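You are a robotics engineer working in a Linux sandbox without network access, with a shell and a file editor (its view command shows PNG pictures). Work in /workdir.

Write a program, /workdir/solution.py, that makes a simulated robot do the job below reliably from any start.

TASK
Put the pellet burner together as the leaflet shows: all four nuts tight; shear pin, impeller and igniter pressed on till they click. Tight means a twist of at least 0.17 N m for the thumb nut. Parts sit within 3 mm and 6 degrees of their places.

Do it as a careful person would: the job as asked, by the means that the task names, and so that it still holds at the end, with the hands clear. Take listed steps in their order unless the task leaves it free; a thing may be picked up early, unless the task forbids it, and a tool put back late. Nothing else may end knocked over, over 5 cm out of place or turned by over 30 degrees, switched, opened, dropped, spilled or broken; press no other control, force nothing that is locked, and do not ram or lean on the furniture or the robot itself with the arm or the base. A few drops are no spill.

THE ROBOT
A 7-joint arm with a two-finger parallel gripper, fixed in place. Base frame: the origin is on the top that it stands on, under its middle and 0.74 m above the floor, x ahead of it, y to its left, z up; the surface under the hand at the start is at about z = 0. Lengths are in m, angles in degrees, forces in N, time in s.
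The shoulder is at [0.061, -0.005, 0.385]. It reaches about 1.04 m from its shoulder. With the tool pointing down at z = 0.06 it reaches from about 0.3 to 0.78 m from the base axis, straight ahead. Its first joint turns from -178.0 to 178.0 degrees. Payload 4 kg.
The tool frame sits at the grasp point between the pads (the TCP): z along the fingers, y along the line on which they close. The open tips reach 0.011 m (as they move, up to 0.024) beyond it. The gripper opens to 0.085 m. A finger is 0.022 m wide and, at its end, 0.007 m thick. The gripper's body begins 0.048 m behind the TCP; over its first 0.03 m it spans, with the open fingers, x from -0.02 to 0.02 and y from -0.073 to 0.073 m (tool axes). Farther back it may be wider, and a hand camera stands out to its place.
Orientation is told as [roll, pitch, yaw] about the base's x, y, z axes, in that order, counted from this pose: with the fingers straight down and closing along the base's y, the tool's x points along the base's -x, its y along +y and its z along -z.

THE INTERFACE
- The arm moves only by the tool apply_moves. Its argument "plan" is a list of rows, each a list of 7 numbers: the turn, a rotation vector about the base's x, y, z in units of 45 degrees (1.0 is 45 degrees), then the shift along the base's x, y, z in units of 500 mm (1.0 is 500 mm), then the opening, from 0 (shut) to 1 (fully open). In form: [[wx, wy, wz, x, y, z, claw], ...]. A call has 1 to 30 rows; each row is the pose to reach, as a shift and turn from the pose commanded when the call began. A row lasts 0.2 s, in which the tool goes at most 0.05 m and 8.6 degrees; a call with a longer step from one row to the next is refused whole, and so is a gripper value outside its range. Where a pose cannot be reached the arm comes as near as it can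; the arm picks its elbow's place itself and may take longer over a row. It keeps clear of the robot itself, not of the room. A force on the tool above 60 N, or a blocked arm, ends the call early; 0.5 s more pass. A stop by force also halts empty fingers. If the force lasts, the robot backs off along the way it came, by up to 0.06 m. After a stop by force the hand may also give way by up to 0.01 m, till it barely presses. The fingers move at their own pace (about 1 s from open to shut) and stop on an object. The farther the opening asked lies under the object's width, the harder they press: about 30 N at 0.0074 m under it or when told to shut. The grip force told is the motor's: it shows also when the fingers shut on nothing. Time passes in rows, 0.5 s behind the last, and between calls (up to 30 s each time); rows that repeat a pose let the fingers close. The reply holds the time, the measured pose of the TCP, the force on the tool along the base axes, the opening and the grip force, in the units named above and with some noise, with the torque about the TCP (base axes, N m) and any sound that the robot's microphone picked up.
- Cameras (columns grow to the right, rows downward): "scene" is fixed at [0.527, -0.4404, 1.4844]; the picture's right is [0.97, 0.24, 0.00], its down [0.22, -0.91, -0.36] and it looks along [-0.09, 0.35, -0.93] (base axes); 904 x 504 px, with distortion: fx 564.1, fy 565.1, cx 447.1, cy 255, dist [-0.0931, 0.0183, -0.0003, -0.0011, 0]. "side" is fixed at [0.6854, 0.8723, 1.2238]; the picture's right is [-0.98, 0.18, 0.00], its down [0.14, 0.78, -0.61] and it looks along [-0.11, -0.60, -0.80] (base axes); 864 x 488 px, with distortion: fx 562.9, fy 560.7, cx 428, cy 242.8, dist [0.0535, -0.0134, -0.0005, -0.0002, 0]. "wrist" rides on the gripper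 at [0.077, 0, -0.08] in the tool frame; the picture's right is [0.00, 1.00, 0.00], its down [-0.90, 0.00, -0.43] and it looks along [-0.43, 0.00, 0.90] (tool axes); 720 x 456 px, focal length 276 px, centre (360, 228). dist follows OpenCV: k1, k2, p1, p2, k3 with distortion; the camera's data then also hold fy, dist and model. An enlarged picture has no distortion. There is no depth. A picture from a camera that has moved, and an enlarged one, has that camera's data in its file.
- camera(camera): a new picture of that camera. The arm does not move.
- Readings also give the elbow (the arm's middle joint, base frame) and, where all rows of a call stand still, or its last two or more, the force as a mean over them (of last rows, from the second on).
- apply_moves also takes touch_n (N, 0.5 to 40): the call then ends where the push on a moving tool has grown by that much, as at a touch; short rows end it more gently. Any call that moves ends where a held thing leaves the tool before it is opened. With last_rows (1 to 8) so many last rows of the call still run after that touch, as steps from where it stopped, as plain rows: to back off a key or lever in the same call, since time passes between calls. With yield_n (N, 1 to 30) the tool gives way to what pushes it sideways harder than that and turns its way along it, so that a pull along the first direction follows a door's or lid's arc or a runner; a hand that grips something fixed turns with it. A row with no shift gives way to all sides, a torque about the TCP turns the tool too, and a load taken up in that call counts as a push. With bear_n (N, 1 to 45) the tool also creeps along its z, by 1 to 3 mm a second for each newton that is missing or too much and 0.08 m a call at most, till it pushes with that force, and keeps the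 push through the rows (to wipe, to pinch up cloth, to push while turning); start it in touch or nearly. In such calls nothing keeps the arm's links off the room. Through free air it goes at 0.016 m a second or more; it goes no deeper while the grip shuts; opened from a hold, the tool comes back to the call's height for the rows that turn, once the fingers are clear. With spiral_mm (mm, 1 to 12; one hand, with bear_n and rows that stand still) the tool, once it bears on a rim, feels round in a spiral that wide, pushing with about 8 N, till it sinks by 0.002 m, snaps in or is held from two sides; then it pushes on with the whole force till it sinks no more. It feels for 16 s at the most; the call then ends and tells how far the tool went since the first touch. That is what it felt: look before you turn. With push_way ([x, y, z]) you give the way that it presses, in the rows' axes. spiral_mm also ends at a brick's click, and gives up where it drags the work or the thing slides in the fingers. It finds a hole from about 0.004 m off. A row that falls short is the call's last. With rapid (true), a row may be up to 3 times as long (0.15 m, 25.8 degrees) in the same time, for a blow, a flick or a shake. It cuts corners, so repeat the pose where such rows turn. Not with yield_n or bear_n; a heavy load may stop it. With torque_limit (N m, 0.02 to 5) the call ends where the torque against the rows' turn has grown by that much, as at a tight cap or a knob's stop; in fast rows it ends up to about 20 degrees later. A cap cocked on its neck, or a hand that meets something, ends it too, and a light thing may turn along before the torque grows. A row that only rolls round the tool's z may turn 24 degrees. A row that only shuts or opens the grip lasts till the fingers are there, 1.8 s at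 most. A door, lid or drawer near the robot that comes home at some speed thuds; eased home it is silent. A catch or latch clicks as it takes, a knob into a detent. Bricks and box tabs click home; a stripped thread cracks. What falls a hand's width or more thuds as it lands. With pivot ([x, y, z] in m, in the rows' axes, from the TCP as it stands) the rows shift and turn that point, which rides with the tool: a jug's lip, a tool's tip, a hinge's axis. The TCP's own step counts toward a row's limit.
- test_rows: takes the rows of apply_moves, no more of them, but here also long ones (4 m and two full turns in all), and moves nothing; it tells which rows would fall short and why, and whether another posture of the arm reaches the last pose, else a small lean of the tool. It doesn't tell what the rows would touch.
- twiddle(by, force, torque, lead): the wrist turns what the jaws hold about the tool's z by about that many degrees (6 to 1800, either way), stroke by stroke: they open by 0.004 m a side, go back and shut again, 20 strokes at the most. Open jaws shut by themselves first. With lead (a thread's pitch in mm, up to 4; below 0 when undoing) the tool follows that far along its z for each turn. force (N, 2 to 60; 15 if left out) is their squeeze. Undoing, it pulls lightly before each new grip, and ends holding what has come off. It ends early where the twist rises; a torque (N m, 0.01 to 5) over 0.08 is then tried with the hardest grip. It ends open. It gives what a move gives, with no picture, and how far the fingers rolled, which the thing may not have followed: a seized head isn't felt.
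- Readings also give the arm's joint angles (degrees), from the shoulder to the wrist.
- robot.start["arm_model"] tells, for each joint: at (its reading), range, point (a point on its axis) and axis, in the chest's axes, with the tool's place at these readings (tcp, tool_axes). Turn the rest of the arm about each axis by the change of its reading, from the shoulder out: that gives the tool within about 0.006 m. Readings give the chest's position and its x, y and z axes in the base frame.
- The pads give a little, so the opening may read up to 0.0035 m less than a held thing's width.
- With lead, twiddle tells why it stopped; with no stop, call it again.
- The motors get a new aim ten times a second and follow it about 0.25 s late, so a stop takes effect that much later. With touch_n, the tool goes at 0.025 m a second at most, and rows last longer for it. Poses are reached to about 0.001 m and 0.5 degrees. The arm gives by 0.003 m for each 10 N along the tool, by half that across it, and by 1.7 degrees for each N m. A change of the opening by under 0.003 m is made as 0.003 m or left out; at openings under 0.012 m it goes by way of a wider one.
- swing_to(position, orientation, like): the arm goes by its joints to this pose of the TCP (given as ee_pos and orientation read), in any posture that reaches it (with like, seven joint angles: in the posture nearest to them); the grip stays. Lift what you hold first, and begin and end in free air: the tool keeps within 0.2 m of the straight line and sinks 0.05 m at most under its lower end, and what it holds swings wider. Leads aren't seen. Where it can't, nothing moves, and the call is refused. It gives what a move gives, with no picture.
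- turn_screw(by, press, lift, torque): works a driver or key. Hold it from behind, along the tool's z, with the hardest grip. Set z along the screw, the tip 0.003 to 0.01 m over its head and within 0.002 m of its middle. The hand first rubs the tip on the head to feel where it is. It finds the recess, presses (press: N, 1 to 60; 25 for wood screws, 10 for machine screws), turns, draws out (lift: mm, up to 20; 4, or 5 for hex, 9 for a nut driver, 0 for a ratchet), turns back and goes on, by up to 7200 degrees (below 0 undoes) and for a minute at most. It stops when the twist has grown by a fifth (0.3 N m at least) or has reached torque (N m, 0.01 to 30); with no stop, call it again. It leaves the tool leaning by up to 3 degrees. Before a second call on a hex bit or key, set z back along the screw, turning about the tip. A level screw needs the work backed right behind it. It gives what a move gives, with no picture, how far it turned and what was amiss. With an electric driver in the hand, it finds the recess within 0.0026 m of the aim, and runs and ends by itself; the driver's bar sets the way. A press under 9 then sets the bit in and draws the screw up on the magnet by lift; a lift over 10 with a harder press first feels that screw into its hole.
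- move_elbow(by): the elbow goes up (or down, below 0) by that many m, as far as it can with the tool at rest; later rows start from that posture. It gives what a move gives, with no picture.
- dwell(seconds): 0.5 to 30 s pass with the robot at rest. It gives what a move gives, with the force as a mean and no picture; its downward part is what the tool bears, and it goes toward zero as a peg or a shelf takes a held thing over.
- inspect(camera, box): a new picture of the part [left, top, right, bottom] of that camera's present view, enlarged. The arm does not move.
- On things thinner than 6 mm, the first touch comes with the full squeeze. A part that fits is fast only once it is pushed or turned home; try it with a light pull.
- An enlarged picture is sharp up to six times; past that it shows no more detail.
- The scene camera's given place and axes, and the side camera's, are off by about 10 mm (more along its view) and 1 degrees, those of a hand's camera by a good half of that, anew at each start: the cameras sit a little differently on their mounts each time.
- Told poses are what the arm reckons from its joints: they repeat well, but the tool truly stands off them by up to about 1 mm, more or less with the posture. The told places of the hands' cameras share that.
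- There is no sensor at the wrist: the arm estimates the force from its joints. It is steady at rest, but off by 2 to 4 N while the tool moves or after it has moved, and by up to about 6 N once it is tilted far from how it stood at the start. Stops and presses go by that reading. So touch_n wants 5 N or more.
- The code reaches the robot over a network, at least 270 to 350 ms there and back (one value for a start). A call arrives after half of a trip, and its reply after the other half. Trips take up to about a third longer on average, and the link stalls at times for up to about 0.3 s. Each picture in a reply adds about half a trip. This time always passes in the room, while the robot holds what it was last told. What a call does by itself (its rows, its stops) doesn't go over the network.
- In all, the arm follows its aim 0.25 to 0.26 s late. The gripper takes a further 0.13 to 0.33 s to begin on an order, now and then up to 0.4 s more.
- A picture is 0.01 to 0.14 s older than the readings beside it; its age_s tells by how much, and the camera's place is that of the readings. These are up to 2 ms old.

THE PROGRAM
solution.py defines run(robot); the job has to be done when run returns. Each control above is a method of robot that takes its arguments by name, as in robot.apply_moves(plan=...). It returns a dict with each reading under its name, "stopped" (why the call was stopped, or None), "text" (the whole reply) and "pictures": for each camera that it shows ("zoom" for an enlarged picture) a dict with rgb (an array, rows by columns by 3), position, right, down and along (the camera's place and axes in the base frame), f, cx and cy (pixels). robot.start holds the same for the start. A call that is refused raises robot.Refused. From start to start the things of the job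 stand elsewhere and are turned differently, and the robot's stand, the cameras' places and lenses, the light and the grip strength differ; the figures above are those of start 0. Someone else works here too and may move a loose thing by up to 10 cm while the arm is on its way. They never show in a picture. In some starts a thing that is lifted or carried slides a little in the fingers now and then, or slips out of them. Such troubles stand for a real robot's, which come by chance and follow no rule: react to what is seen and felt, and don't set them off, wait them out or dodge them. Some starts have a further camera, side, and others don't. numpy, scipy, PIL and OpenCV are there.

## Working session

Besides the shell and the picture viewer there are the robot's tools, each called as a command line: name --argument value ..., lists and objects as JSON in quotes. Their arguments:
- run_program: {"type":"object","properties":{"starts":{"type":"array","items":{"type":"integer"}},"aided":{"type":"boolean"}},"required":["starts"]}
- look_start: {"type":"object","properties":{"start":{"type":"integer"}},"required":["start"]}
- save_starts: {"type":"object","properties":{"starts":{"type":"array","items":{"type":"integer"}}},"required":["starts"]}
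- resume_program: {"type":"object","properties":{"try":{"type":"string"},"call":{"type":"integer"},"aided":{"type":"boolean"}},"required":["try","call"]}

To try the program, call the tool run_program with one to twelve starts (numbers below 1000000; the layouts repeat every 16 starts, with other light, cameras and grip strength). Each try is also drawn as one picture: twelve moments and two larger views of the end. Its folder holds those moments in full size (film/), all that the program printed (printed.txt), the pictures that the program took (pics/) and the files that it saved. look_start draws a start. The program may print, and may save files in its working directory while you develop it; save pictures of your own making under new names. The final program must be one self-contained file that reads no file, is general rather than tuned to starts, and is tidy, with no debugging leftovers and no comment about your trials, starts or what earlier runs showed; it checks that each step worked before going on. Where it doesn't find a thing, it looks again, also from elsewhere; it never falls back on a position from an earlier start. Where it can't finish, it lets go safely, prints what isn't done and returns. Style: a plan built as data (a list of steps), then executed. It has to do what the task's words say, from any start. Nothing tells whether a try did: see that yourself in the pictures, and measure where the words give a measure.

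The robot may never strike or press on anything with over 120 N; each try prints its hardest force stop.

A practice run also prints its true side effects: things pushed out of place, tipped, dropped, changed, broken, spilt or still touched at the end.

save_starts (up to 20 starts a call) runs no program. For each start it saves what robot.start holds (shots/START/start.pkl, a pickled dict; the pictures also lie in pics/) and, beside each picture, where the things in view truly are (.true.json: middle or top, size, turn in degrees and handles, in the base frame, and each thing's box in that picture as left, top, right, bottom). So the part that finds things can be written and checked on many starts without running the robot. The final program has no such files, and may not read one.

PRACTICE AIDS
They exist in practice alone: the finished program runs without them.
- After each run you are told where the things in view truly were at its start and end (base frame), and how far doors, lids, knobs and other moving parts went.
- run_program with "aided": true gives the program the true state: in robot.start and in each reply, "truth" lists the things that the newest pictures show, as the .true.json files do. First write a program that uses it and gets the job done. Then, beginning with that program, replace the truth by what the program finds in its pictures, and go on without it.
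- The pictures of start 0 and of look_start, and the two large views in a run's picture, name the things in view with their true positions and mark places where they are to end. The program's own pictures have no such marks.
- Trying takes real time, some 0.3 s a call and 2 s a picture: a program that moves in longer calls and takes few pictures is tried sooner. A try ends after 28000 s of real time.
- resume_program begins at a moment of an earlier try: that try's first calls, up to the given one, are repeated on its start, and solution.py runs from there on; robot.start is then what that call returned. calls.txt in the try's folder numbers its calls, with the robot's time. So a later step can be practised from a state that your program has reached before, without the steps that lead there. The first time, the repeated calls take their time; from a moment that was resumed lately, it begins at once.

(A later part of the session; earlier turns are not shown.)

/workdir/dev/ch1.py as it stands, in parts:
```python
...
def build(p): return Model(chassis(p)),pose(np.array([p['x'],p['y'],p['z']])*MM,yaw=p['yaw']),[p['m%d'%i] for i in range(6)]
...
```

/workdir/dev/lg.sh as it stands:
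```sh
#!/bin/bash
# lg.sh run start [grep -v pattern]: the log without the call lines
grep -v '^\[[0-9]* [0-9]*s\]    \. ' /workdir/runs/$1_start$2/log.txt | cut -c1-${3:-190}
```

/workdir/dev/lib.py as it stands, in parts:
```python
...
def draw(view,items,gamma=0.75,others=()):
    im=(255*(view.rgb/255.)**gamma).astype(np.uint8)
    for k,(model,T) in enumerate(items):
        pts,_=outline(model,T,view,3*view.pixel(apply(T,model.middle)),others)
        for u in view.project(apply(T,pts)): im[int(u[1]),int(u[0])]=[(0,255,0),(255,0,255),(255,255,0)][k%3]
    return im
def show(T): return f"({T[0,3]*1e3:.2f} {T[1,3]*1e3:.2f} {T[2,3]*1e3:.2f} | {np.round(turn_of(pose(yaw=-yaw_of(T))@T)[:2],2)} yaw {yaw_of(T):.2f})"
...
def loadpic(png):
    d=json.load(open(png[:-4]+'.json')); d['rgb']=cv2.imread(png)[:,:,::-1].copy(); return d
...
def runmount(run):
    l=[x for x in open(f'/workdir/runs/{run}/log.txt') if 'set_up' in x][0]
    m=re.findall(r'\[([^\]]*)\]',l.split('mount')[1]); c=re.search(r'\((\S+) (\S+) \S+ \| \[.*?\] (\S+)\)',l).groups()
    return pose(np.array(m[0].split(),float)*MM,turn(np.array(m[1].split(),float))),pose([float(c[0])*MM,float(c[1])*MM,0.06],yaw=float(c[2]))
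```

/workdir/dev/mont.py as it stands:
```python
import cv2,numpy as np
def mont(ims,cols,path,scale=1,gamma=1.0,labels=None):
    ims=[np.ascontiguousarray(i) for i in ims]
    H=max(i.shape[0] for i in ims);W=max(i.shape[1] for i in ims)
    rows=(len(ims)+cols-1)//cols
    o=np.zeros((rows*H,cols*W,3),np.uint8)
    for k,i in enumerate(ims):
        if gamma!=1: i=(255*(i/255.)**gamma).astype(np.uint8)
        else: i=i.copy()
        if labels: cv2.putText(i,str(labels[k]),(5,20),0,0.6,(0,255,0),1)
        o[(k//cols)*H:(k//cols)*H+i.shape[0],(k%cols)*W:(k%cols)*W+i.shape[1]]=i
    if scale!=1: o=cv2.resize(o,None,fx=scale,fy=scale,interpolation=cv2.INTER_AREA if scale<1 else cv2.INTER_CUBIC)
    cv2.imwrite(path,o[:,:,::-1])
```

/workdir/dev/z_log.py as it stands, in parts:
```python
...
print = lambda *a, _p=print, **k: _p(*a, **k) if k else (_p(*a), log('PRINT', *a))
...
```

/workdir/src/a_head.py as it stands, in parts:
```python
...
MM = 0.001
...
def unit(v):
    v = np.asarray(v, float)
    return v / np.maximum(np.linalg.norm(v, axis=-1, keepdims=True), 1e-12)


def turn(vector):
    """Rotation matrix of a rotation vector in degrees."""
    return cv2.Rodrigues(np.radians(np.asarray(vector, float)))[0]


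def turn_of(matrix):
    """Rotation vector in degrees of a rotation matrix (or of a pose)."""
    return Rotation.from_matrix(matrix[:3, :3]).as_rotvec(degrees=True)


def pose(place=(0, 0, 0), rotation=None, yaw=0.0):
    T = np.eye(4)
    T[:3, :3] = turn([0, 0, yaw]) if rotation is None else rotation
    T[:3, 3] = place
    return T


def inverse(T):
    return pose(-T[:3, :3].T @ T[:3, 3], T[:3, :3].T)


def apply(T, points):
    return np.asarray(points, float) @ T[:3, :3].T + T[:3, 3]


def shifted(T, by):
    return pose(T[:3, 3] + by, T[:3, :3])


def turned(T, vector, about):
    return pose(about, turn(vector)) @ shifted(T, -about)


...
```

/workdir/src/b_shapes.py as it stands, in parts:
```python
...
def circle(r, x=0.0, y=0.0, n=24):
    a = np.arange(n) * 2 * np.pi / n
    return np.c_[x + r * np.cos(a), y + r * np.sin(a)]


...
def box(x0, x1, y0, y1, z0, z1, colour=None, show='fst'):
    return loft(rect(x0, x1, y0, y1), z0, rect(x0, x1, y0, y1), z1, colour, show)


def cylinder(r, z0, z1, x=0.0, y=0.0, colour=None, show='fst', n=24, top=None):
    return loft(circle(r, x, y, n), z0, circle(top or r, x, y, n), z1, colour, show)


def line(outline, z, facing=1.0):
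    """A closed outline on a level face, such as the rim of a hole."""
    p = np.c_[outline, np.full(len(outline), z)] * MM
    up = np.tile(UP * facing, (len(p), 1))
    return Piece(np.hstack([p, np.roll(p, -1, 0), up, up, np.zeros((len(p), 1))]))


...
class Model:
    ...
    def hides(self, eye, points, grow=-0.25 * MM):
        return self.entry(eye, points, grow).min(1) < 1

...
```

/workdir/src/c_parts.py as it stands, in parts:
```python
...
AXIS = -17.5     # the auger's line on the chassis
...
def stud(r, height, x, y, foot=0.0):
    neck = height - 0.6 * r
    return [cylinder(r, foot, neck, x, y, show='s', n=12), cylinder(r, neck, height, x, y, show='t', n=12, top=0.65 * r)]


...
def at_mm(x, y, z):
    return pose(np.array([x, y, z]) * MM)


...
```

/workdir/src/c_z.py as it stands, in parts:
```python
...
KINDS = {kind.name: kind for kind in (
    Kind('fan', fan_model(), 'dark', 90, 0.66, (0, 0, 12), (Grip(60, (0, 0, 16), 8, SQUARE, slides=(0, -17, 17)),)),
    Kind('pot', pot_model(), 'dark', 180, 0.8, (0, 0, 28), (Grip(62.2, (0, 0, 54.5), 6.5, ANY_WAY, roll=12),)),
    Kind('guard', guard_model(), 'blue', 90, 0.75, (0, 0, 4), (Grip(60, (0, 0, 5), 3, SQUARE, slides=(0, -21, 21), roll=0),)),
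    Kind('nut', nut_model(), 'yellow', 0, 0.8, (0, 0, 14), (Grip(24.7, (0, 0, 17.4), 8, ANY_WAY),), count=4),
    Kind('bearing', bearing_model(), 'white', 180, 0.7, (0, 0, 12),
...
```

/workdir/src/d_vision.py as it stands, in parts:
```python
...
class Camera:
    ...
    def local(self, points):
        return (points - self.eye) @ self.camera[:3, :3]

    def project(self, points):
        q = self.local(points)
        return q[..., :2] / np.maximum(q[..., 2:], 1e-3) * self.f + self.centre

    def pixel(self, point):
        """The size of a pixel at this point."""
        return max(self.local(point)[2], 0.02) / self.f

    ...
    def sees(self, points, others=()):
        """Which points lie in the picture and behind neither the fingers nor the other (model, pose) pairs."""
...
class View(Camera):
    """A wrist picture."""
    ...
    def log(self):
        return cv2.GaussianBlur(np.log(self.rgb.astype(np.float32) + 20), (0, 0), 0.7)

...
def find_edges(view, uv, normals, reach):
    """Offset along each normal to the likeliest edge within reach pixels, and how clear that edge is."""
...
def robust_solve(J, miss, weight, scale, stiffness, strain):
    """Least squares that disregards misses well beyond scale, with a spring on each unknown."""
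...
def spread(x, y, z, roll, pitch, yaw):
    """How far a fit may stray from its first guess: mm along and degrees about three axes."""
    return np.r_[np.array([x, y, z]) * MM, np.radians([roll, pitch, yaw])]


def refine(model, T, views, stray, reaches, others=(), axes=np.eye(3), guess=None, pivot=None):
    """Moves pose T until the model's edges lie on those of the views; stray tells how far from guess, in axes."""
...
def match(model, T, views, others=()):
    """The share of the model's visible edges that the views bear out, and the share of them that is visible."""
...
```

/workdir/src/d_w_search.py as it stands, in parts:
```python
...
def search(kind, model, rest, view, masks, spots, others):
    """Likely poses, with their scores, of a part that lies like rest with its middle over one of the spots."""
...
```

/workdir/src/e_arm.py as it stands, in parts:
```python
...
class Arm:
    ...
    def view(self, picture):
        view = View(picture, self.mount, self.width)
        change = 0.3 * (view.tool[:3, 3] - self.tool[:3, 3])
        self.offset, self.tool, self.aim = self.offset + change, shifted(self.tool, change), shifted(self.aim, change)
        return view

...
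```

View /tmp/m.png

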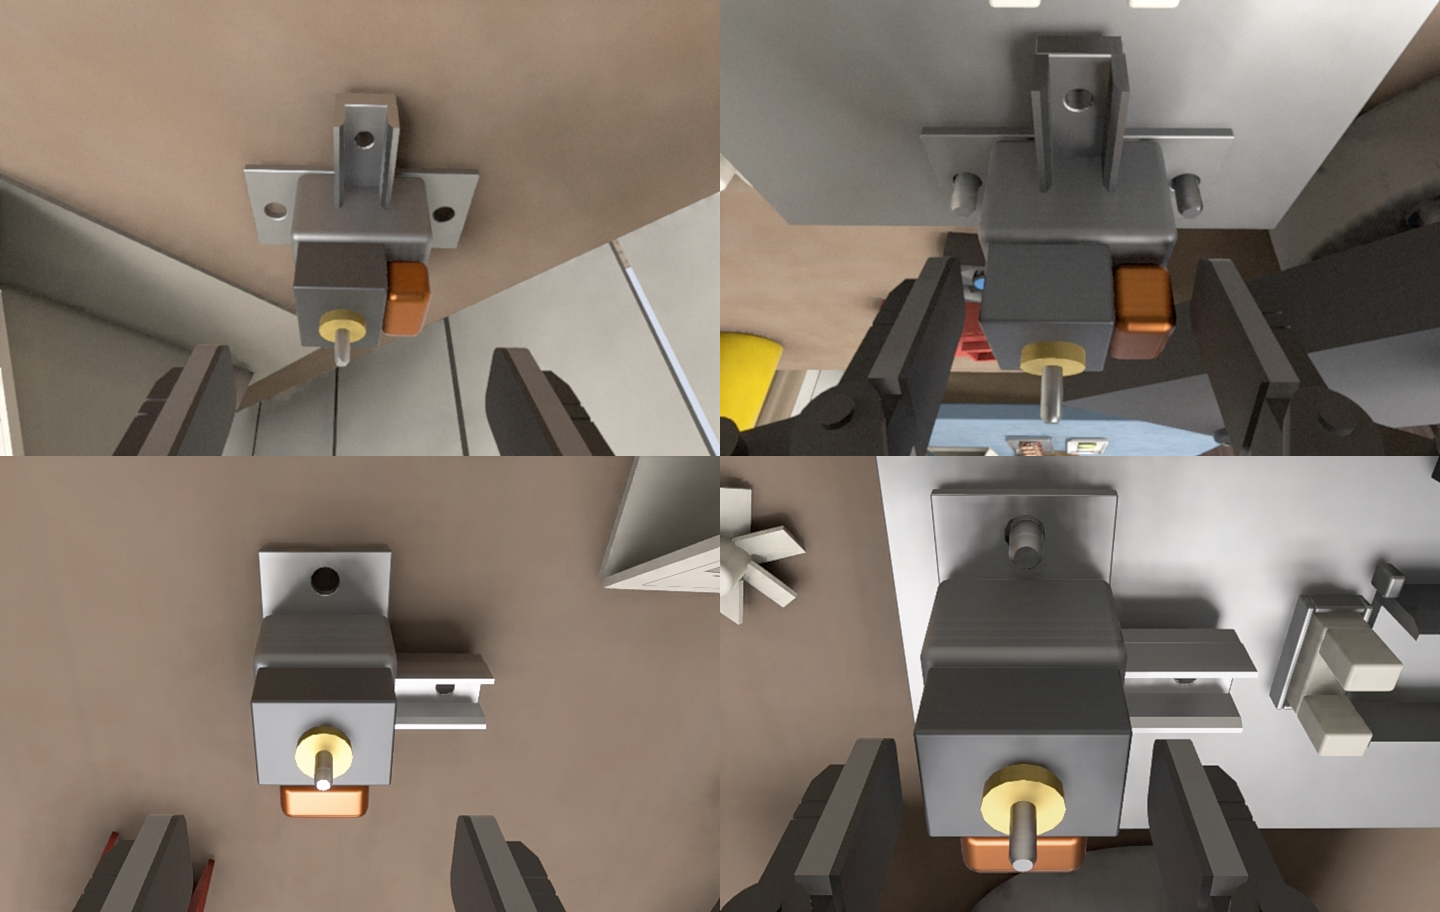

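```bash
cd /workdir; dev/lg.sh 012 2 | grep -E 'motor|set_up' ; dev/lg.sh 013 4 | grep -E 'motor'; grep -n -E '^def |^class |    def ' src/d_vision.py src/d_w_search.py
```

```text
[12 35s] set_up (336.4 11.6 60.0 | [0. 0.] -45.1) mount [-2.87 -0.61 10.93] [-0.24 -0.33 -0.49] cpu 3
[52 120s] survey stations 5 nut:1.05 nut:1.02 stand:1.00 igniter:1.00 pin:1.00 nut:0.99 motor:0.98 rest:0.98 cover:0.97 spreader:0.96 funnel:0.95 nut:0.92 guard:0.90 impeller:0.90 pot:0.87 f
[110 216s] choose == motor hold (6.5 -0.0 42.9 | [  0. -25.] 180.0) w 49 cost 2.1 open 63 
[116 226s] refit motor 0.93 (371.1 445.9 0.2 | [0.2 0.4] 172.9) d[0.24 0.1  0.24] r[-0.13 -0.9  -0.21] vs-truth [-1.21 -1.86  0.11] yaw -0 tilt 0 
[122 238s] PRINT motor: a move was stopped: stopped in row 6: the held thing left the tool; the commanded pose is now the measured one
[129 246s] choose == motor hold (6.5 -0.0 42.9 | [  0. -25.] 180.0) w 49 cost 2.1 open 63 
[133 266s] refit motor 0.92 (376.4 465.2 0.1 | [0.1 0.6] 177.7) d[-0.71  0.45 -0.1 ] r[ 0.13 -0.19 -0.58] vs-truth [-1.12 -2.   -0.05] yaw -0 tilt 0 
[153 301s] sits motor True 0.92 (-145.8 -17.1 -0.0 | [ 0.  -0.2] -0.1) d[0.11 0.42 0.13] r[-0.09 -0.11 -0.14] vs-truth [-0.89 -1.07  0.49] yaw -0 tilt 0 
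[49 113s] survey stations 5 rest:1.18 fan:1.16 spreader:1.10 bearing:1.08 nut:1.06 nut:1.05 funnel:1.04 stand:1.03 igniter:1.00 pin:1.00 cover:1.02 motor:0.99 guard:0.99 impeller:0.93 auger:
[276 1219s] choose == motor hold (0.0 2.4 49.1 | [-0. -8.] -90.0) w 43 cost 1.2 open 57 
[282 1231s] refit motor 1.01 (494.2 303.0 -0.0 | [ 0.3 -0.3] -86.0) d[-0.8  -0.48 -1.06] r[ 0.02 -0.04  0.89] vs-truth [-0.82 -0.9   0.04] yaw 1 tilt 0 
[298 1257s] sits motor True 1.05 (-146.0 -16.9 0.0 | [ 1.3 -0. ] 0.2) d[ 0.58  0.42 -0.04] r[-0.05 -1.37  0.19] vs-truth [-1.3  -0.66 -0.13] yaw 0 tilt 0 
src/d_vision.py:7:class Camera:
src/d_vision.py:10:    def __init__(self, told, mount, opening, f=WRIST_F, centre=WRIST_SIZE / 2, size=WRIST_SIZE):
src/d_vision.py:16:    def set_mount(self, mount):
src/d_vision.py:20:    def local(self, points):
src/d_vision.py:23:    def project(self, points):
src/d_vision.py:27:    def pixel(self, point):
src/d_vision.py:31:    def inside(self, uv, margin=2):
src/d_vision.py:34:    def on_level(self, uv, z):
src/d_vision.py:38:    def sees(self, points, others=()):
src/d_vision.py:51:class View(Camera):
src/d_vision.py:54:    def __init__(self, picture, mount, opening):
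src/d_vision.py:62:    def log(self):
src/d_vision.py:65:    def slope(self, axis):
src/d_vision.py:69:    def grain(self):
src/d_vision.py:73:    def directions(self):
src/d_vision.py:79:    def covered(self, things, margin=2):
src/d_vision.py:90:    def field(self, blur):
src/d_vision.py:99:def sample(image, u, v):
src/d_vision.py:103:def outline(model, T, view, gap, others=None):
src/d_vision.py:123:def doubled(normals):
src/d_vision.py:127:def scan(model, T, shifts, view, blur, gap, others=None):
src/d_vision.py:142:def grid(*spans, step):
src/d_vision.py:148:def find_edges(view, uv, normals, reach):
src/d_vision.py:163:def edge_misses(model, T, view, reach, others):
src/d_vision.py:178:def robust_solve(J, miss, weight, scale, stiffness, strain):
src/d_vision.py:187:def spread(x, y, z, roll, pitch, yaw):
src/d_vision.py:192:def refine(model, T, views, stray, reaches, others=(), axes=np.eye(3), guess=None, pivot=None):
src/d_vision.py:208:def match(model, T, views, others=()):
src/d_vision.py:228:def fit_chassis(view, guess, reach):
src/d_vision.py:235:def find_chassis(view):
src/d_vision.py:250:def calibrate(views, fits):
src/d_vision.py:256:    def unpack(x):
src/d_vision.py:259:    def misses(x):
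src/d_w_search.py:7:def colour_masks(view, table):
src/d_w_search.py:22:def mask_at(mask, uv):
src/d_w_search.py:27:def colour_match(model, T, view, masks, others):
src/d_w_search.py:39:def search(kind, model, rest, view, masks, spots, others):
src/d_w_search.py:64:def find_leaflet(chassis, views):
```

```bash
cd /workdir; cat src/d_vision.py
```

```text
# ---------------------------------------------------------------- pictures and fitting

WRIST_CAMERA = pose([0.077, 0, -0.07935], np.array([[0, -0.90275, -0.43016], [1, 0, 0], [0, -0.43016, 0.90275]]))
WRIST_F, WRIST_SIZE = 276.1, np.array([720.0, 456.0])


class Camera:
    """The wrist camera, whose true place is its told place moved by mount."""

    def __init__(self, told, mount, opening, f=WRIST_F, centre=WRIST_SIZE / 2, size=WRIST_SIZE):
        self.told, self.tool = told, told @ inverse(WRIST_CAMERA)
        self.f, self.centre, self.size = f, centre, size
        self.fingers = (finger_model(round(opening, 3)), self.tool)
        self.set_mount(mount)

    def set_mount(self, mount):
        self.camera = self.told @ mount
        self.eye = self.camera[:3, 3]

    def local(self, points):
        return (points - self.eye) @ self.camera[:3, :3]

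    def project(self, points):
        q = self.local(points)
        return q[..., :2] / np.maximum(q[..., 2:], 1e-3) * self.f + self.centre

    def pixel(self, point):
        """The size of a pixel at this point."""
        return max(self.local(point)[2], 0.02) / self.f

    def inside(self, uv, margin=2):
        return np.all((uv > margin) & (uv < self.size - margin), axis=-1)

    def on_level(self, uv, z):
        rays = np.c_[(uv - self.centre) / self.f, np.ones(len(uv))] @ self.camera[:3, :3].T
        return self.eye + rays * ((z - self.eye[2]) / np.minimum(rays[:, 2:], -1e-3))

    def sees(self, points, others=()):
        """Which points lie in the picture and behind neither the fingers nor the other (model, pose) pairs."""
        seen = self.inside(self.project(points))
        for (model, T), grow in [(self.fingers, 1 * MM)] + [(other, -0.25 * MM) for other in others]:
            back = inverse(T)
            eye, local = apply(back, self.eye), apply(back, points)
            ways = unit(local - eye)
            near = seen & (np.linalg.norm(np.cross(ways, model.middle - eye), axis=1) < model.radius + 2 * MM)
            if near.any():
                seen[near] = ~model.hides(eye, local[near], grow)
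        return seen


class View(Camera):
    """A wrist picture."""

    def __init__(self, picture, mount, opening):
        axes = np.stack([picture['right'], picture['down'], picture['along']], 1)
        self.rgb = np.asarray(picture['rgb'])
        super().__init__(pose(picture['position'], Rotation.from_matrix(axes).as_matrix()), mount, opening, picture['f'],
                         np.array([picture['cx'], picture['cy']]), np.array(self.rgb.shape[1::-1]))
        self.fields = {}

    def log(self):
        return cv2.GaussianBlur(np.log(self.rgb.astype(np.float32) + 20), (0, 0), 0.7)

    def slope(self, axis):
        return cv2.Sobel(self.log, cv2.CV_32F, 1 - axis, axis, scale=0.125)

    def grain(self):
        return float(np.median(np.linalg.norm(self.slope(0)[::3, ::3], axis=2))) + 0.002

    def directions(self):
        """At each pixel: the edge's direction as a doubled-angle vector, and how clear the edge is."""
        gx, gy = self.slope(0), self.slope(1)
        xx, yy, xy = (gx * gx).sum(2), (gy * gy).sum(2), (gx * gy).sum(2)
        return np.dstack([xx - yy, 2 * xy, xx + yy]) / (xx + yy + (3 * self.grain) ** 2)[..., None]

    def covered(self, things, margin=2):
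        """A mask of the pixels that the (model, pose) pairs cover."""
        mask = np.zeros(self.rgb.shape[:2], np.uint8)
        for model, T in things:
            for solid in model.solids:
                corners = apply(T, solid.corners)
                if self.local(corners)[:, 2].max() > 0.02:
                    uv = np.clip(self.project(corners), -20000, 20000)
                    cv2.fillConvexPoly(mask, cv2.convexHull(np.int32(uv)), 1)
        return cv2.dilate(mask, np.ones((2 * margin + 1,) * 2, np.uint8)) > 0

    def field(self, blur):
        """The edges' directions, blurred over that many pixels and without those of the fingers."""
        blur = round(1.2 ** round(np.log(max(blur, 0.6)) / np.log(1.2)), 2)
        if blur not in self.fields:
            blurred = cv2.GaussianBlur(self.directions, (0, 0), blur)
            self.fields[blur] = blurred[..., :2] / (0.6 * blurred[..., 2:] + 0.4) * ~self.covered([self.fingers])[..., None]
        return self.fields[blur]


def sample(image, u, v):
    return cv2.remap(image, np.float32(u - 0.5), np.float32(v - 0.5), cv2.INTER_LINEAR)


def outline(model, T, view, gap, others=None):
    """Points (in the model's frame) every gap along the edges that the view shows, and the edges' normals in the
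    picture.  With others None, only the model itself may hide them."""
    eye, e = apply(inverse(T), view.eye), model.edges
    first, second = (((eye - e[:, :3]) * e[:, k:k + 3]).sum(1) > 0 for k in (6, 9))
    e = e[np.where(e[:, 12] > 0, first != second, first | second)]
    along = e[:, 3:6] - e[:, :3]
    length = np.linalg.norm(np.cross(along, unit(eye - e[:, :3])), axis=1) + 1e-9
    ends = np.cumsum(length)
    marks = np.arange(gap / 2, ends[-1], gap)
    index = np.searchsorted(ends, marks)
    points = e[index, 3:6] - along[index] * ((ends[index] - marks) / length[index])[:, None]
    keep = ~model.hides(eye, points)
    if others is not None:
        keep &= view.sees(apply(T, points), others)
    points, along = points[keep], unit(along[index][keep])
    way = unit(view.project(apply(T, points + 1e-4 * along)) - view.project(apply(T, points)))
    return points, np.c_[-way[:, 1], way[:, 0]]


def doubled(normals):
    return np.c_[normals[:, 0] ** 2 - normals[:, 1] ** 2, 2 * normals[:, 0] * normals[:, 1]]


def scan(model, T, shifts, view, blur, gap, others=None):
    """How well the model's edges match the picture at pose T moved by each of the shifts (1 is perfect)."""
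    points, normals = outline(model, T, view, gap, others)
    if len(points) < 5:
        return np.zeros(len(shifts))
    q = np.float32(view.local(apply(T, points)))
    directions = view.field(blur / view.pixel(apply(T, model.middle)))
    wanted, scores = np.float32(doubled(normals) - doubled(normals).mean(0)).ravel(), []
    for part in np.array_split(np.float32(shifts @ view.camera[:3, :3]), len(shifts) // 2000 + 1):
        scale = view.f / np.maximum(q[:, 2] + part[:, 2:], 1e-3)
        u, v = ((q[:, k] + part[:, k:k + 1]) * scale + view.centre[k] for k in (0, 1))
        scores.append(sample(directions, u, v).reshape(len(part), -1) @ wanted / len(points))
    return np.concatenate(scores)


def grid(*spans, step):
    """All points within plus or minus the spans."""
    axes = [np.arange(-int(span / step), int(span / step) + 1) * step for span in spans]
    return np.stack(np.meshgrid(*axes, indexing='ij'), -1).reshape(-1, len(spans))


def find_edges(view, uv, normals, reach):
    """Offset along each normal to the likeliest edge within reach pixels, and how clear that edge is."""
    steps = np.arange(-np.ceil(reach) - 1, np.ceil(reach) + 1.1, 0.5)
    across = np.c_[normals[:, 1], -normals[:, 0]]
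    spots = uv[:, None] + normals[:, None] * steps[:, None]
    profile = sum(sample(view.log, *np.moveaxis(spots + k * across[:, None], 2, 0)) for k in (-1.5, 0, 1.5)) / 3
    slope = np.linalg.norm(profile[:, 2:] - profile[:, :-2], axis=2)
    before, here, after, steps = slope[:, :-2], slope[:, 1:-1], slope[:, 2:], steps[2:-2]
    merit = np.where((here >= before) & (here > after), np.sqrt(here) * np.exp(-1.4 * (steps / reach) ** 2), 0)
    best = (np.arange(len(uv)), merit.argmax(1))
    bend = np.minimum(before[best] - 2 * here[best] + after[best], -1e-9)
    clear = np.clip((here[best] - 1.5 * view.grain) / (8 * view.grain), 0, 1) * (merit[best] > 0)
    return steps[best[1]] + np.clip(0.25 * (before[best] - after[best]) / bend, -0.5, 0.5), clear


def edge_misses(model, T, view, reach, others):
    """Edge points, the normals of their planes of sight, how far beside them the picture's edges lie, weights."""
    pixel = view.pixel(apply(T, model.middle))
    gap = max(3 * pixel, model.radius / 60)
    points, normals = outline(model, T, view, gap, others)
    if len(points) == 0:
        return np.zeros((0, 3)), np.zeros((0, 3)), np.zeros(0), np.zeros(0)
    points = apply(T, points)
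    uv, depth = view.project(points), view.local(points)[:, 2]
    offset, clear = find_edges(view, uv, normals, max(reach / pixel, 1.8))
    lateral = np.c_[normals, -((uv - view.centre) / view.f * normals).sum(1)] @ view.camera[:3, :3].T
    noise = 0.15 * MM + 0.2 * depth / view.f
    return points, lateral, offset * depth / view.f, clear * gap / (5 * MM) / noise ** 2


def robust_solve(J, miss, weight, scale, stiffness, strain):
    """Least squares that disregards misses well beyond scale, with a spring on each unknown."""
    step = np.zeros(J.shape[1])
    for soft in (4, 2, 1, 1, 1):
        w = weight / (1 + ((miss - J @ step) / (soft * scale)) ** 2) ** 2
        step = np.linalg.solve(J.T @ (J * w[:, None]) + np.diag(stiffness), J.T @ (w * miss) - stiffness * strain)
    return step


def spread(x, y, z, roll, pitch, yaw):
    """How far a fit may stray from its first guess: mm along and degrees about three axes."""
    return np.r_[np.array([x, y, z]) * MM, np.radians([roll, pitch, yaw])]


def refine(model, T, views, stray, reaches, others=(), axes=np.eye(3), guess=None, pivot=None):
    """Moves pose T until the model's edges lie on those of the views; stray tells how far from guess, in axes."""
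    guess = T if guess is None else guess
    pivot = model.middle if pivot is None else pivot
    for reach in reaches:
        found = [edge_misses(model, T, view, reach * MM, others) for view in views]
        points, lateral, miss, weight = (np.concatenate(column) for column in zip(*found))
        centre = apply(T, pivot)
        J = np.hstack([lateral @ axes, np.cross(points - centre, lateral) @ axes])
        strain = np.r_[(centre - apply(guess, pivot)) @ axes, np.radians(turn_of(T @ inverse(guess))) @ axes]
        scale = max(0.4 * reach * MM, 0.7 * min(view.pixel(centre) for view in views))
        step = robust_solve(J, miss, weight, scale, 1 / stray ** 2, strain)
        T = shifted(turned(T, np.degrees(axes @ step[3:]), centre), axes @ step[:3])
    return T


def match(model, T, views, others=()):
    """The share of the model's visible edges that the views bear out, and the share of them that is visible."""
    hits, seen, whole = 0.0, 0, 0
    for view in views:
        pixel = view.pixel(apply(T, model.middle))
        gap = max(2 * pixel, model.radius / 60)
        points, normals = outline(model, T, view, gap)
        shown = view.sees(apply(T, points), others)
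        whole += len(points)
        if shown.any():
            uv, normals = view.project(apply(T, points[shown])), normals[shown]
            slack = max(0.35 * MM / pixel, 0.9)
            offset, clear = find_edges(view, uv, normals, 2.5 * slack)
            uv = uv + normals * offset[:, None]
            facing = (unit(sample(view.field(0.8), uv[:, :1], uv[:, 1:])[:, 0]) * doubled(normals)).sum(1)
            hits += (np.minimum(2 * clear, 1) * (facing > 0.75) * np.exp(-0.5 * (offset / slack) ** 2)).sum()
            seen += shown.sum()
    return hits / max(seen, 1), seen / max(whole, 1)


def fit_chassis(view, guess, reach):
    """The chassis' pose in one view whose camera may be off, within about reach of the guess."""
    shifts = grid(reach, reach, reach, step=reach / 7)
    best = shifts[scan(CHASSIS, guess, shifts, view, reach / 10, 8 * MM, ()).argmax()]
    return refine(CHASSIS, shifted(guess, best), [view], spread(10, 10, 10, 1.5, 1.5, 2), (6, 5, 4, 3, 2, 1.5, 1, 1))


def find_chassis(view):
    """The likeliest pose of the chassis in a view from high above, and how well it matches."""
    below = view.on_level(view.centre[None], DECK * MM)[0]
    shifts = grid(0.6, 0.6, 0, step=0.01)
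    shifts = shifts[view.inside(view.project(below + shifts), 20)]
    trials = []
    for yaw in range(0, 360, 3):
        scores = scan(CHASSIS, pose(below, yaw=yaw), shifts, view, 5 * MM, 22 * MM)
        trials.append((scores.max(), pose(below + shifts[scores.argmax()], yaw=yaw)))
    trials.sort(key=lambda trial: -trial[0])
    places = [T @ pose(yaw=half) for _, T in trials[:12] for half in (0, 180)]
    fits = [refine(CHASSIS, T, [view], spread(20, 20, 15, 0.7, 0.7, 5), (14, 10, 7, 5, 3, 3)) for T in places]
    return max(((T, np.prod(np.power(match(CHASSIS, T, [view]), [1, 0.3]))) for T in fits), key=lambda fit: fit[1])


def calibrate(views, fits):
    """The level chassis' pose and the camera's offset from its told place that explain the chassis' fits best."""
    marks = grid(0.16, 0.08, 0, step=0.04)
    shown = [view.inside(view.project(apply(T, marks))) for view, T in zip(views, fits)]
    seen = [view.local(apply(T, marks[keep])) for view, T, keep in zip(views, fits, shown)]

    def unpack(x):
        return pose([x[0], x[1], DECK * MM], yaw=x[2]), pose(x[3:6], turn(x[6:9]))

    def misses(x):
        chassis, mount = unpack(x)
        rows = [x[3:6] / 0.02, x[6:9] / 2]
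        for view, keep, q in zip(views, shown, seen):
            p = apply(inverse(view.told @ mount) @ chassis, marks[keep])
            rows.append(((p[:, :2] / p[:, 2:] - q[:, :2] / q[:, 2:]) / 0.004).ravel())
        return np.concatenate(rows)

    return unpack(least_squares(misses, np.r_[fits[0][:2, 3], yaw_of(fits[0]), np.zeros(6)], x_scale='jac',
                                loss='soft_l1', f_scale=0.5).x)
```

```bash
cd /workdir/dev; cat > /tmp/a.py <<'E'
import sys; sys.path.insert(0,'/workdir/dev')
from lib import *
out=[]
for run,pic,T,w in (('012_start2','181_zoom',None,0.059),('013_start4','342_zoom',None,0.053)):
    mount,ch=runmount(run)
    v=View(loadpic(f'/workdir/runs/{run}/pics/{pic}.png'),mount,w)
    m=KINDS['motor'].model
    T=ch@at_mm(-145.6,AXIS,0)
    T=refine(m,T,[v],spread(2,2,1,1,1,2),(3,2,1.5,1,0.8,0.6))
    print(show(inverse(ch)@T))
    im=draw(v,[(m,T)])
    c=v.project(apply(T,np.array([43,0,11.3])*MM)).astype(int)
    x0,y0=np.clip(c-[90,70],0,None)
    out.append(cv2.resize(im[y0:y0+140,x0:x0+180],None,fx=4,fy=4,interpolation=cv2.INTER_NEAREST))
cv2.imwrite('/tmp/m.png',np.hstack(out)[:,:,::-1])
E
python /tmp/a.py
```

```text
(-144.75 -17.13 0.45 | [ 0.04 -0.16] yaw -0.05)
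(-145.67 -16.52 -0.17 | [1.39 0.02] yaw -0.01)
```

View /tmp/m.png

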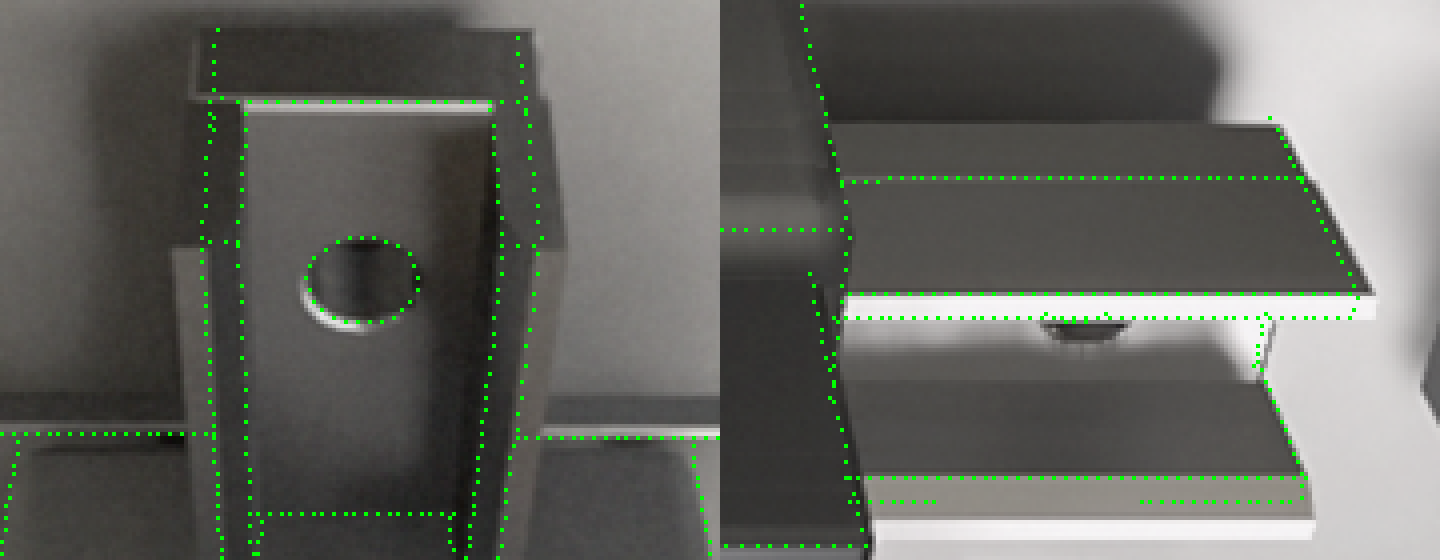

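```bash
cd /workdir/dev; cat shapefit.py; sed -n 1,60p parts5.py | cut -c1-220
```

```text
"""development: fit shape parameters, poses and the camera mount to pictures"""
import pickle,sys
for f in ('a_head','b_shapes'): exec(open(f'/workdir/src/{f}.py').read())
from mont import mont
np.set_printoptions(precision=3,suppress=True,linewidth=160)
def told(c):
    R=np.stack([c['right'],c['down'],c['along']],1); return pose(c['position'],Rotation.from_matrix(R).as_matrix())
def campose(c,m): return told(c)@pose(np.array(m[:3])*MM,turn(m[3:6]))
def project(c,C,P):
    q=apply(inverse(C),P); return q[:,:2]/q[:,2:]*c['f']+[c['cx'],c['cy']]
def onplane(c,m,uv,z):
    C=campose(c,m); uv=np.atleast_2d(uv); r=np.c_[(uv-[c['cx'],c['cy']])/c['f'],np.ones(len(uv))]@C[:3,:3].T
    return C[:3,3]+r*((z-C[2,3])/r[:,2])[:,None]
def triang(obs,m):
    A=np.zeros((3,3));b=np.zeros(3)
    for c,uv in obs:
        C=campose(c,m); r=unit(C[:3,:3]@np.r_[(np.array(uv)-[c['cx'],c['cy']])/c['f'],1]);M=np.eye(3)-np.outer(r,r);A+=M;b+=M@C[:3,3]
    return np.linalg.solve(A,b)
def samples(model,T,c,C,gap=5):
    eye=apply(inverse(T),C[:3,3]); e=model.edges
    f1=((eye-e[:,:3])*e[:,6:9]).sum(1)>0; f2=((eye-e[:,:3])*e[:,9:12]).sum(1)>0
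    ok=np.where(e[:,12]>0,f1!=f2,f1|f2)
    a=project(c,C,apply(T,e[:,:3]));b=project(c,C,apply(T,e[:,3:6]));L=np.linalg.norm(a-b,axis=1)
    n=np.where(ok,np.clip(np.round(L/gap),1,400),0).astype(int)
    ix=np.repeat(np.arange(len(e)),n); t=np.concatenate([(np.arange(k)+.5)/k for k in n if k] or [[]])
    P=e[ix,:3]+(e[ix,3:6]-e[ix,:3])*t[:,None]; uv=project(c,C,apply(T,P)); d=unit(b-a)[ix]
    ok=(uv[:,0]>3)&(uv[:,0]<716)&(uv[:,1]>3)&(uv[:,1]<452)&~model.hides(eye,P)
    return ix[ok],t[ok],uv[ok],np.c_[-d[ok,1],d[ok,0]]
def search(c,uv,nr,R):
    if 'g' not in c: c['g']=cv2.GaussianBlur(np.log(c['rgb'].astype(np.float32)+25),(0,0),0.7)
    s=np.arange(-R-1,R+1.01,0.5); tg=np.c_[nr[:,1],-nr[:,0]]
    pr=0
    for k in (-2,-1,0,1,2):
        q=(uv[:,None]+nr[:,None]*s[None,:,None]+tg[:,None]*k-0.5).astype(np.float32)
        pr=pr+cv2.remap(c['g'],q[...,0],q[...,1],cv2.INTER_LINEAR,borderMode=cv2.BORDER_REPLICATE)/5
    g=np.linalg.norm(pr[:,2:]-pr[:,:-2],axis=2); s=s[1:-1]
    pk=(g[:,1:-1]>=g[:,:-2])&(g[:,1:-1]>g[:,2:])
    sc=np.where(pk,np.sqrt(g[:,1:-1])*np.exp(-0.5*(s[1:-1]/(R*0.6))**2),0)
    j=sc.argmax(1)+1;i=np.arange(len(uv))
    den=g[i,j-1]-2*g[i,j]+g[i,j+1]; off=s[j]+0.25*(g[i,j-1]-g[i,j+1])/np.minimum(den,-1e-9)
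    w=np.clip((g[i,j]-0.01)/0.06,0,1)*(sc.max(1)>0)
    return np.where(w>0,off,0),w
def keyed(T,c,par): return shifted(T,np.array([par.get(f"{c.get('key')}{a}",0) for a in 'xyz'])*MM)
def fit(build,par,free,pics,ranges=(12,8,5,3,3,2.5,2.5),gap=5,prior={},loose=0.05):
    """build(par)->(model,T,mount)"""
    par=dict(par); p0=dict(par); free=list(free); prior=dict(prior); show=list(free)
    if loose:
        for c in pics:
            for a in 'xyz': k=c['key']+a; par.setdefault(k,0.); p0[k]=0; free.append(k); prior[k]=loose
    for R in ranges:
        model,T,m=build(par); obs=[]
        for c in pics:
            mm=np.array(m,float)
            ix,t,uv,nr=samples(model,keyed(T,c,par),c,campose(c,mm),gap)
            if len(ix)==0: continue
            off,w=search(c,uv,nr,R); obs.append((c,ix,t,uv+nr*off[:,None],nr,w))
        def res(par):
            model,T,m=build(par); e=model.edges; out=[]
            for c,ix,t,tg,nr,w in obs:
                P=apply(T,e[ix,:3]+(e[ix,3:6]-e[ix,:3])*t[:,None])
                k=c.get('key'); P=P+np.array([par.get(f'{k}{a}',0) for a in 'xyz'])*MM
                out.append(((project(c,campose(c,m),P)-tg)*nr).sum(1))
            return np.concatenate(out)
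        w0=np.concatenate([o[5] for o in obs]); r=res(par)
        J=np.stack([(res({**par,k:par[k]+0.01})-r)/0.01 for k in free],1); d=np.zeros(len(free))
        lam=np.array([1/prior.get(k,5)**2 for k in free]); x0=np.array([par[k]-p0[k] for k in free])
        for it in range(6):
            rr=r+J@d; w=w0/(1+(rr/(R/4 if it>1 else R))**2)**2
            H=J.T@(J*w[:,None])+np.diag(lam); d=-np.linalg.solve(H,J.T@(w*r)+lam*x0)
        for k,v in zip(free,d): par[k]+=v
    sd=np.sqrt(np.diag(np.linalg.inv(H)))
    print('n',len(r),'inl',round((w0*(abs(rr)<1)).mean(),2),'med',round(np.median(abs(rr[w0>.5])),2),' '.join(f'{k}={par[k]:.2f}'+('?' if s>0.3 else '') for k,s in zip(show,sd)))
    return par
def overlay(build,par,pics,path,cols=2,scale=1,gamma=0.75,gap=4):
    model,T,m=build(par); ims=[]
    for c in pics:
        im=(255*(c['rgb']/255.)**gamma).astype(np.uint8)
        ix,t,uv,nr=samples(model,keyed(T,c,par),c,campose(c,m),gap)
        for u in uv: im[int(u[1]),int(u[0])]=(0,255,0)
        ims.append(im)
    mont(ims,cols,path,scale)
from parts3 import *
P=pickle.load(open('parts.pkl','rb')); ims=[]
def go(n,f,pics,upd,ranges=(12,10,8,5,4,3,3),show=(0,1)):
    p=dict(P.get(n,{})); p={k:v for k,v in p.items() if not(k[0]=='k' and k[1].isdigit())}; p.update(M,z=0); p.update(upd); b=builder(f)
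    print(n); p=fit(b,p,[k for k in p if k not in M and k!='z'],pics,ranges=ranges,loose=0.1)
    overlay(b,p,[pics[i] for i in show],'/tmp/t.png',scale=.85); ims.append(cv2.imread('/tmp/t.png'))
go('funnel',funnel,L[37:41],dict(n=12,z1=7,n2=15,z2=32),show=(1,2))
go('impeller',impeller,L[49:53],dict(t=1,ang=33,bz=5,x1=26),show=(0,1))
go('guard',guard,L[20:22],dict(H=7.5))
def spreader2(p): return spreader(p)+[cylinder(p['R'],p['H'],p['H2'],top=p['rt'],show='')]
go('spreader',spreader,L2[19:21]+L[12:15],dict(z3=34,H=44,r0=26.5,z1=8,z2=11.5),show=(0,3))
cv2.imwrite('/tmp/a.png',np.vstack(ims))
go('fan',fan,L[16:20],dict(b=10,bz=24))
go('pot',pot,L2[10:14],dict(x=37.2,y=-246.6,yaw=167.35,r0=28,z1=5,R=31,H=59,ri=28,w=12,l=74,e0=42.5,e1=45.7,hr=3.5,d=62.4),ranges=(6,4,3,3))
```

```bash
cd /workdir/dev; cat > joint.py <<'E'
"""development: joint fit of shape parameters over logged refit / sits pictures"""
import sys; sys.path.insert(0,'/workdir/dev')
from lib import *
def picmap(run):
    calls=[l.split() for l in open(f'/workdir/runs/{run}/calls.txt')]
    pc=[int(c[0]) for c in calls if len(c)>3 and c[3] in('inspect','camera')]
    pics=[p for p in sorted(glob.glob(f'/workdir/runs/{run}/pics/*.png'),key=lambda p:int(os.path.basename(p).split('_')[0])) if not os.path.basename(p).startswith('000')]
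    return dict(zip(pc,pics))
def parse_pose(s):
    x,y,z,r,yaw=re.search(r'\((\S+) (\S+) (\S+) \| \[(.*?)\] (\S+)\)',s).groups()
    return pose(np.array([x,y,z],float)*MM,turn([0,0,float(yaw)])@turn([*map(float,r.split()),0]))
def collect(name,runs=None,least=0.7):
    out=[]
    for d in runs or sorted(glob.glob('/workdir/runs/01*')):
        run=os.path.basename(d)
        if not os.path.exists(f'/workdir/runs/{run}/log.txt'): continue
        try: mount,ch=runmount(run)
        except Exception: continue
        pm=picmap(run); w=0.085
        for l in open(f'/workdir/runs/{run}/log.txt'):
            m=re.match(r'\[(\d+) ',l)
            if not m: continue
            n=int(m.group(1)); ww=re.search(r' w (\d+\.\d) g ',l)
            if ww: w=float(ww.group(1))*MM
            m=re.search(rf'\] (refit|sits) {name} (?:True )?(\d\.\d+)',l)
            if m and float(m.group(2))>least and n in pm:
                T=parse_pose(l); T=ch@T if m.group(1)=='sits' else T
                out.append([View(loadpic(pm[n]),mount,w),T,f'{run}:{n}:{m.group(1)}',ch])
    return out
def esamples(model,T,view,gap,others):
    eye,e=apply(inverse(T),view.eye),model.edges
    f1,f2=(((eye-e[:,:3])*e[:,k:k+3]).sum(1)>0 for k in(6,9)); ok=np.where(e[:,12]>0,f1!=f2,f1|f2)
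    a,b=(view.project(apply(T,e[:,k:k+3])) for k in(0,3)); L=np.linalg.norm(a-b,axis=1)
    n=np.where(ok,np.clip(np.round(L/gap),1,400),0).astype(int); ix=np.repeat(np.arange(len(e)),n); t=np.concatenate([(np.arange(k)+.5)/k for k in n if k])
    P=e[ix,:3]+(e[ix,3:6]-e[ix,:3])*t[:,None]; ok=~model.hides(eye,P)&view.sees(apply(T,P),others); d=unit(b-a)[ix]
    return ix[ok],t[ok],np.c_[-d[ok,1],d[ok,0]]
def joint(build,par,free,data,reaches=(2,1.5,1,0.8,0.6,0.6),stray=spread(3,3,0.5,0.5,0.5,3),others=lambda d:()):
    par=dict(par); p0=dict(par); T0=[d[1] for d in data]
    for R in reaches:
        model=build(par); de=[(build({**par,k:par[k]+0.01}).edges[:,:6]-model.edges[:,:6])/0.01 for k in free]
        rows=[]; N=len(free)+6*len(data)
        for i,d in enumerate(data):
            v,T=d[:2]; ix,t,nr=esamples(model,T,v,4,others(d)); e=model.edges
            P=apply(T,e[ix,:3]+(e[ix,3:6]-e[ix,:3])*t[:,None]); uv=v.project(P); depth=v.local(P)[:,2]; px=v.pixel(apply(T,model.middle))
            off,clear=find_edges(v,uv,nr,max(R*MM/px,1.8)); lat=np.c_[nr,-((uv-v.centre)/v.f*nr).sum(1)]@v.camera[:3,:3].T
            J=np.zeros((len(P),N))
            for k,D in enumerate(de): J[:,k]=(((D[ix,:3]+(D[ix,3:]-D[ix,:3])*t[:,None])@T[:3,:3].T)*lat).sum(1)
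            J[:,len(free)+6*i:len(free)+6*i+6]=np.hstack([lat,np.cross(P-apply(T,model.middle),lat)])
            rows.append((J,off*depth/v.f,clear/(0.15*MM+0.2*depth/v.f)**2*0.1))
        J,miss,w=(np.concatenate(c) for c in zip(*rows))
        stiff=np.r_[np.full(len(free),1/2**2),np.tile(1/stray**2,len(data))]
        strain=np.r_[[par[k]-p0[k] for k in free],np.concatenate([np.r_[apply(d[1],model.middle)-apply(G,model.middle),np.radians(turn_of(d[1]@inverse(G)))] for d,G in zip(data,T0)])]
        s=robust_solve(J,miss,w,0.4*R*MM,stiff,strain)
        for k,x in zip(free,s): par[k]+=x
        for i,d in enumerate(data):
            x=s[len(free)+6*i:][:6]; d[1]=shifted(turned(d[1],np.degrees(x[3:]),apply(d[1],model.middle)),x[:3])
    print(' '.join(f'{k}={par[k]:.2f}' for k in free), 'match %.3f'%np.mean([match(build(par),d[1],[d[0]],others(d))[0] for d in data]))
    return par
def crops(model,data,at,half=(110,80),z=3,cols=4):
    out=[]
    for d in data:
        im=draw(d[0],[(model,d[1])]); c=d[0].project(apply(d[1],np.array(at)*MM)).astype(int)
        im=np.pad(im,((200,200),(200,200),(0,0))); x,y=np.clip(c+200-half,0,[700,500])
        out.append(cv2.resize(im[y:y+2*half[1],x:x+2*half[0]],None,fx=z,fy=z,interpolation=cv2.INTER_NEAREST))
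    mont(out,cols,'/tmp/m.png',1,1)
E
cat mont.py; cat > /tmp/a.py <<'E'
import sys; sys.path.insert(0,'/workdir/dev')
from joint import *
D=collect('motor'); print(len(D))
def b(p):
    return Model([box(-p['px'],p['px'],-p['py'],p['py'],0,p['pz'],'grey','t'), box(-p['gx'],p['gx'],-p['gy'],p['gy'],p['pz'],p['gz'],'grey','st'),
      box(-p['mx'],p['mx'],p['my0'],p['my1'],p['gz'],p['mz'],'grey','st'), box(-p['ox'],p['ox'],p['oy'],p['my0'],40,p['oz'],'orange','t'),
      cylinder(p['yr'],p['mz'],p['yz'],0,p['sy'],'yellow'), *stud(2.5,p['sz'],0,p['sy'],p['yz']),
      box(p['gx'],p['ce'],-p['cw'],p['cw'],p['c0'],p['cf'],'grey','fst'), box(p['gx'],p['ce2'],-p['co'],-p['ci'],p['cf'],p['ct'],show='st'),
      box(p['gx'],p['ce2'],p['ci'],p['co'],p['cf'],p['ct'],show='st'), line(circle(p['hr'],p['hx'],0,12),p['cf']),
      line(circle(p['r'],0,-p['d'],12),p['pz']), line(circle(p['r'],0,p['d'],12),p['pz'])])
par=dict(px=21.7,py=46,pz=4,gx=21.4,gy=24.7,gz=37.8,mx=19.5,my0=-8,my1=22,mz=58,ox=12.9,oy=-23.7,oz=54.7,yr=8,yz=62.3,sy=6,sz=74,ce=56.5,ce2=56.5,cw=9.6,co=9.6,ci=6.9,c0=4,cf=11.3,ct=23.2,hr=3.5,hx=43.3,r=5,d=36.1)
print('old',np.mean([match(KINDS['motor'].model,d[1],[d[0]])[0] for d in D]))
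par=joint(b,par,list(par),D,reaches=(2,2,1.5,1.5,1,0.8,0.6,0.6))
for d in D:
    if 'sits' in d[2]: print(d[2],show(inverse(d[3])@d[1]))
sel=[d for d in D if d[2].split(':')[0] in('012_start2','013_start4','011_start10','011_start8')][:8]
crops(b(par),sel,(38,0,12),(90,70),2)
E
python /tmp/a.py
```

```text
import cv2,numpy as np
def mont(ims,cols,path,scale=1,gamma=1.0,labels=None):
    ims=[np.ascontiguousarray(i) for i in ims]
    H=max(i.shape[0] for i in ims);W=max(i.shape[1] for i in ims)
    rows=(len(ims)+cols-1)//cols
    o=np.zeros((rows*H,cols*W,3),np.uint8)
    for k,i in enumerate(ims):
        if gamma!=1: i=(255*(i/255.)**gamma).astype(np.uint8)
        else: i=i.copy()
        if labels: cv2.putText(i,str(labels[k]),(5,20),0,0.6,(0,255,0),1)
        o[(k//cols)*H:(k//cols)*H+i.shape[0],(k%cols)*W:(k%cols)*W+i.shape[1]]=i
    if scale!=1: o=cv2.resize(o,None,fx=scale,fy=scale,interpolation=cv2.INTER_AREA if scale<1 else cv2.INTER_CUBIC)
    cv2.imwrite(path,o[:,:,::-1])
18
old 0.6248876728360112
px=21.86 py=46.04 pz=3.78 gx=21.44 gy=24.25 gz=39.87 mx=19.73 my0=-8.11 my1=21.76 mz=57.88 ox=13.34 oy=-23.55 oz=55.26 yr=8.10 yz=61.92 sy=5.99 sz=74.02 ce=55.83 ce2=56.02 cw=9.82 co=10.02 ci=6.58 c0=5.82 cf=12.27 ct=22.72 hr=3.33 hx=43.06 r=4.98 d=36.14 match 0.764
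012_start0:114:sits (-145.17 -15.98 0.20 | [-0.17  0.89] yaw -0.07)
012_start1:126:sits (-146.08 -16.82 0.19 | [-0.11  0.68] yaw -0.08)
012_start2:153:sits (-143.63 -17.11 0.88 | [0.04 0.06] yaw 0.02)
012_start4:118:sits (-145.00 -16.87 0.34 | [0.96 0.  ] yaw -0.33)
013_start0:285:sits (-145.12 -17.09 0.22 | [-0.18  0.85] yaw 0.37)
013_start4:298:sits (-145.58 -16.68 -0.00 | [ 1.05 -0.  ] yaw -0.23)
```

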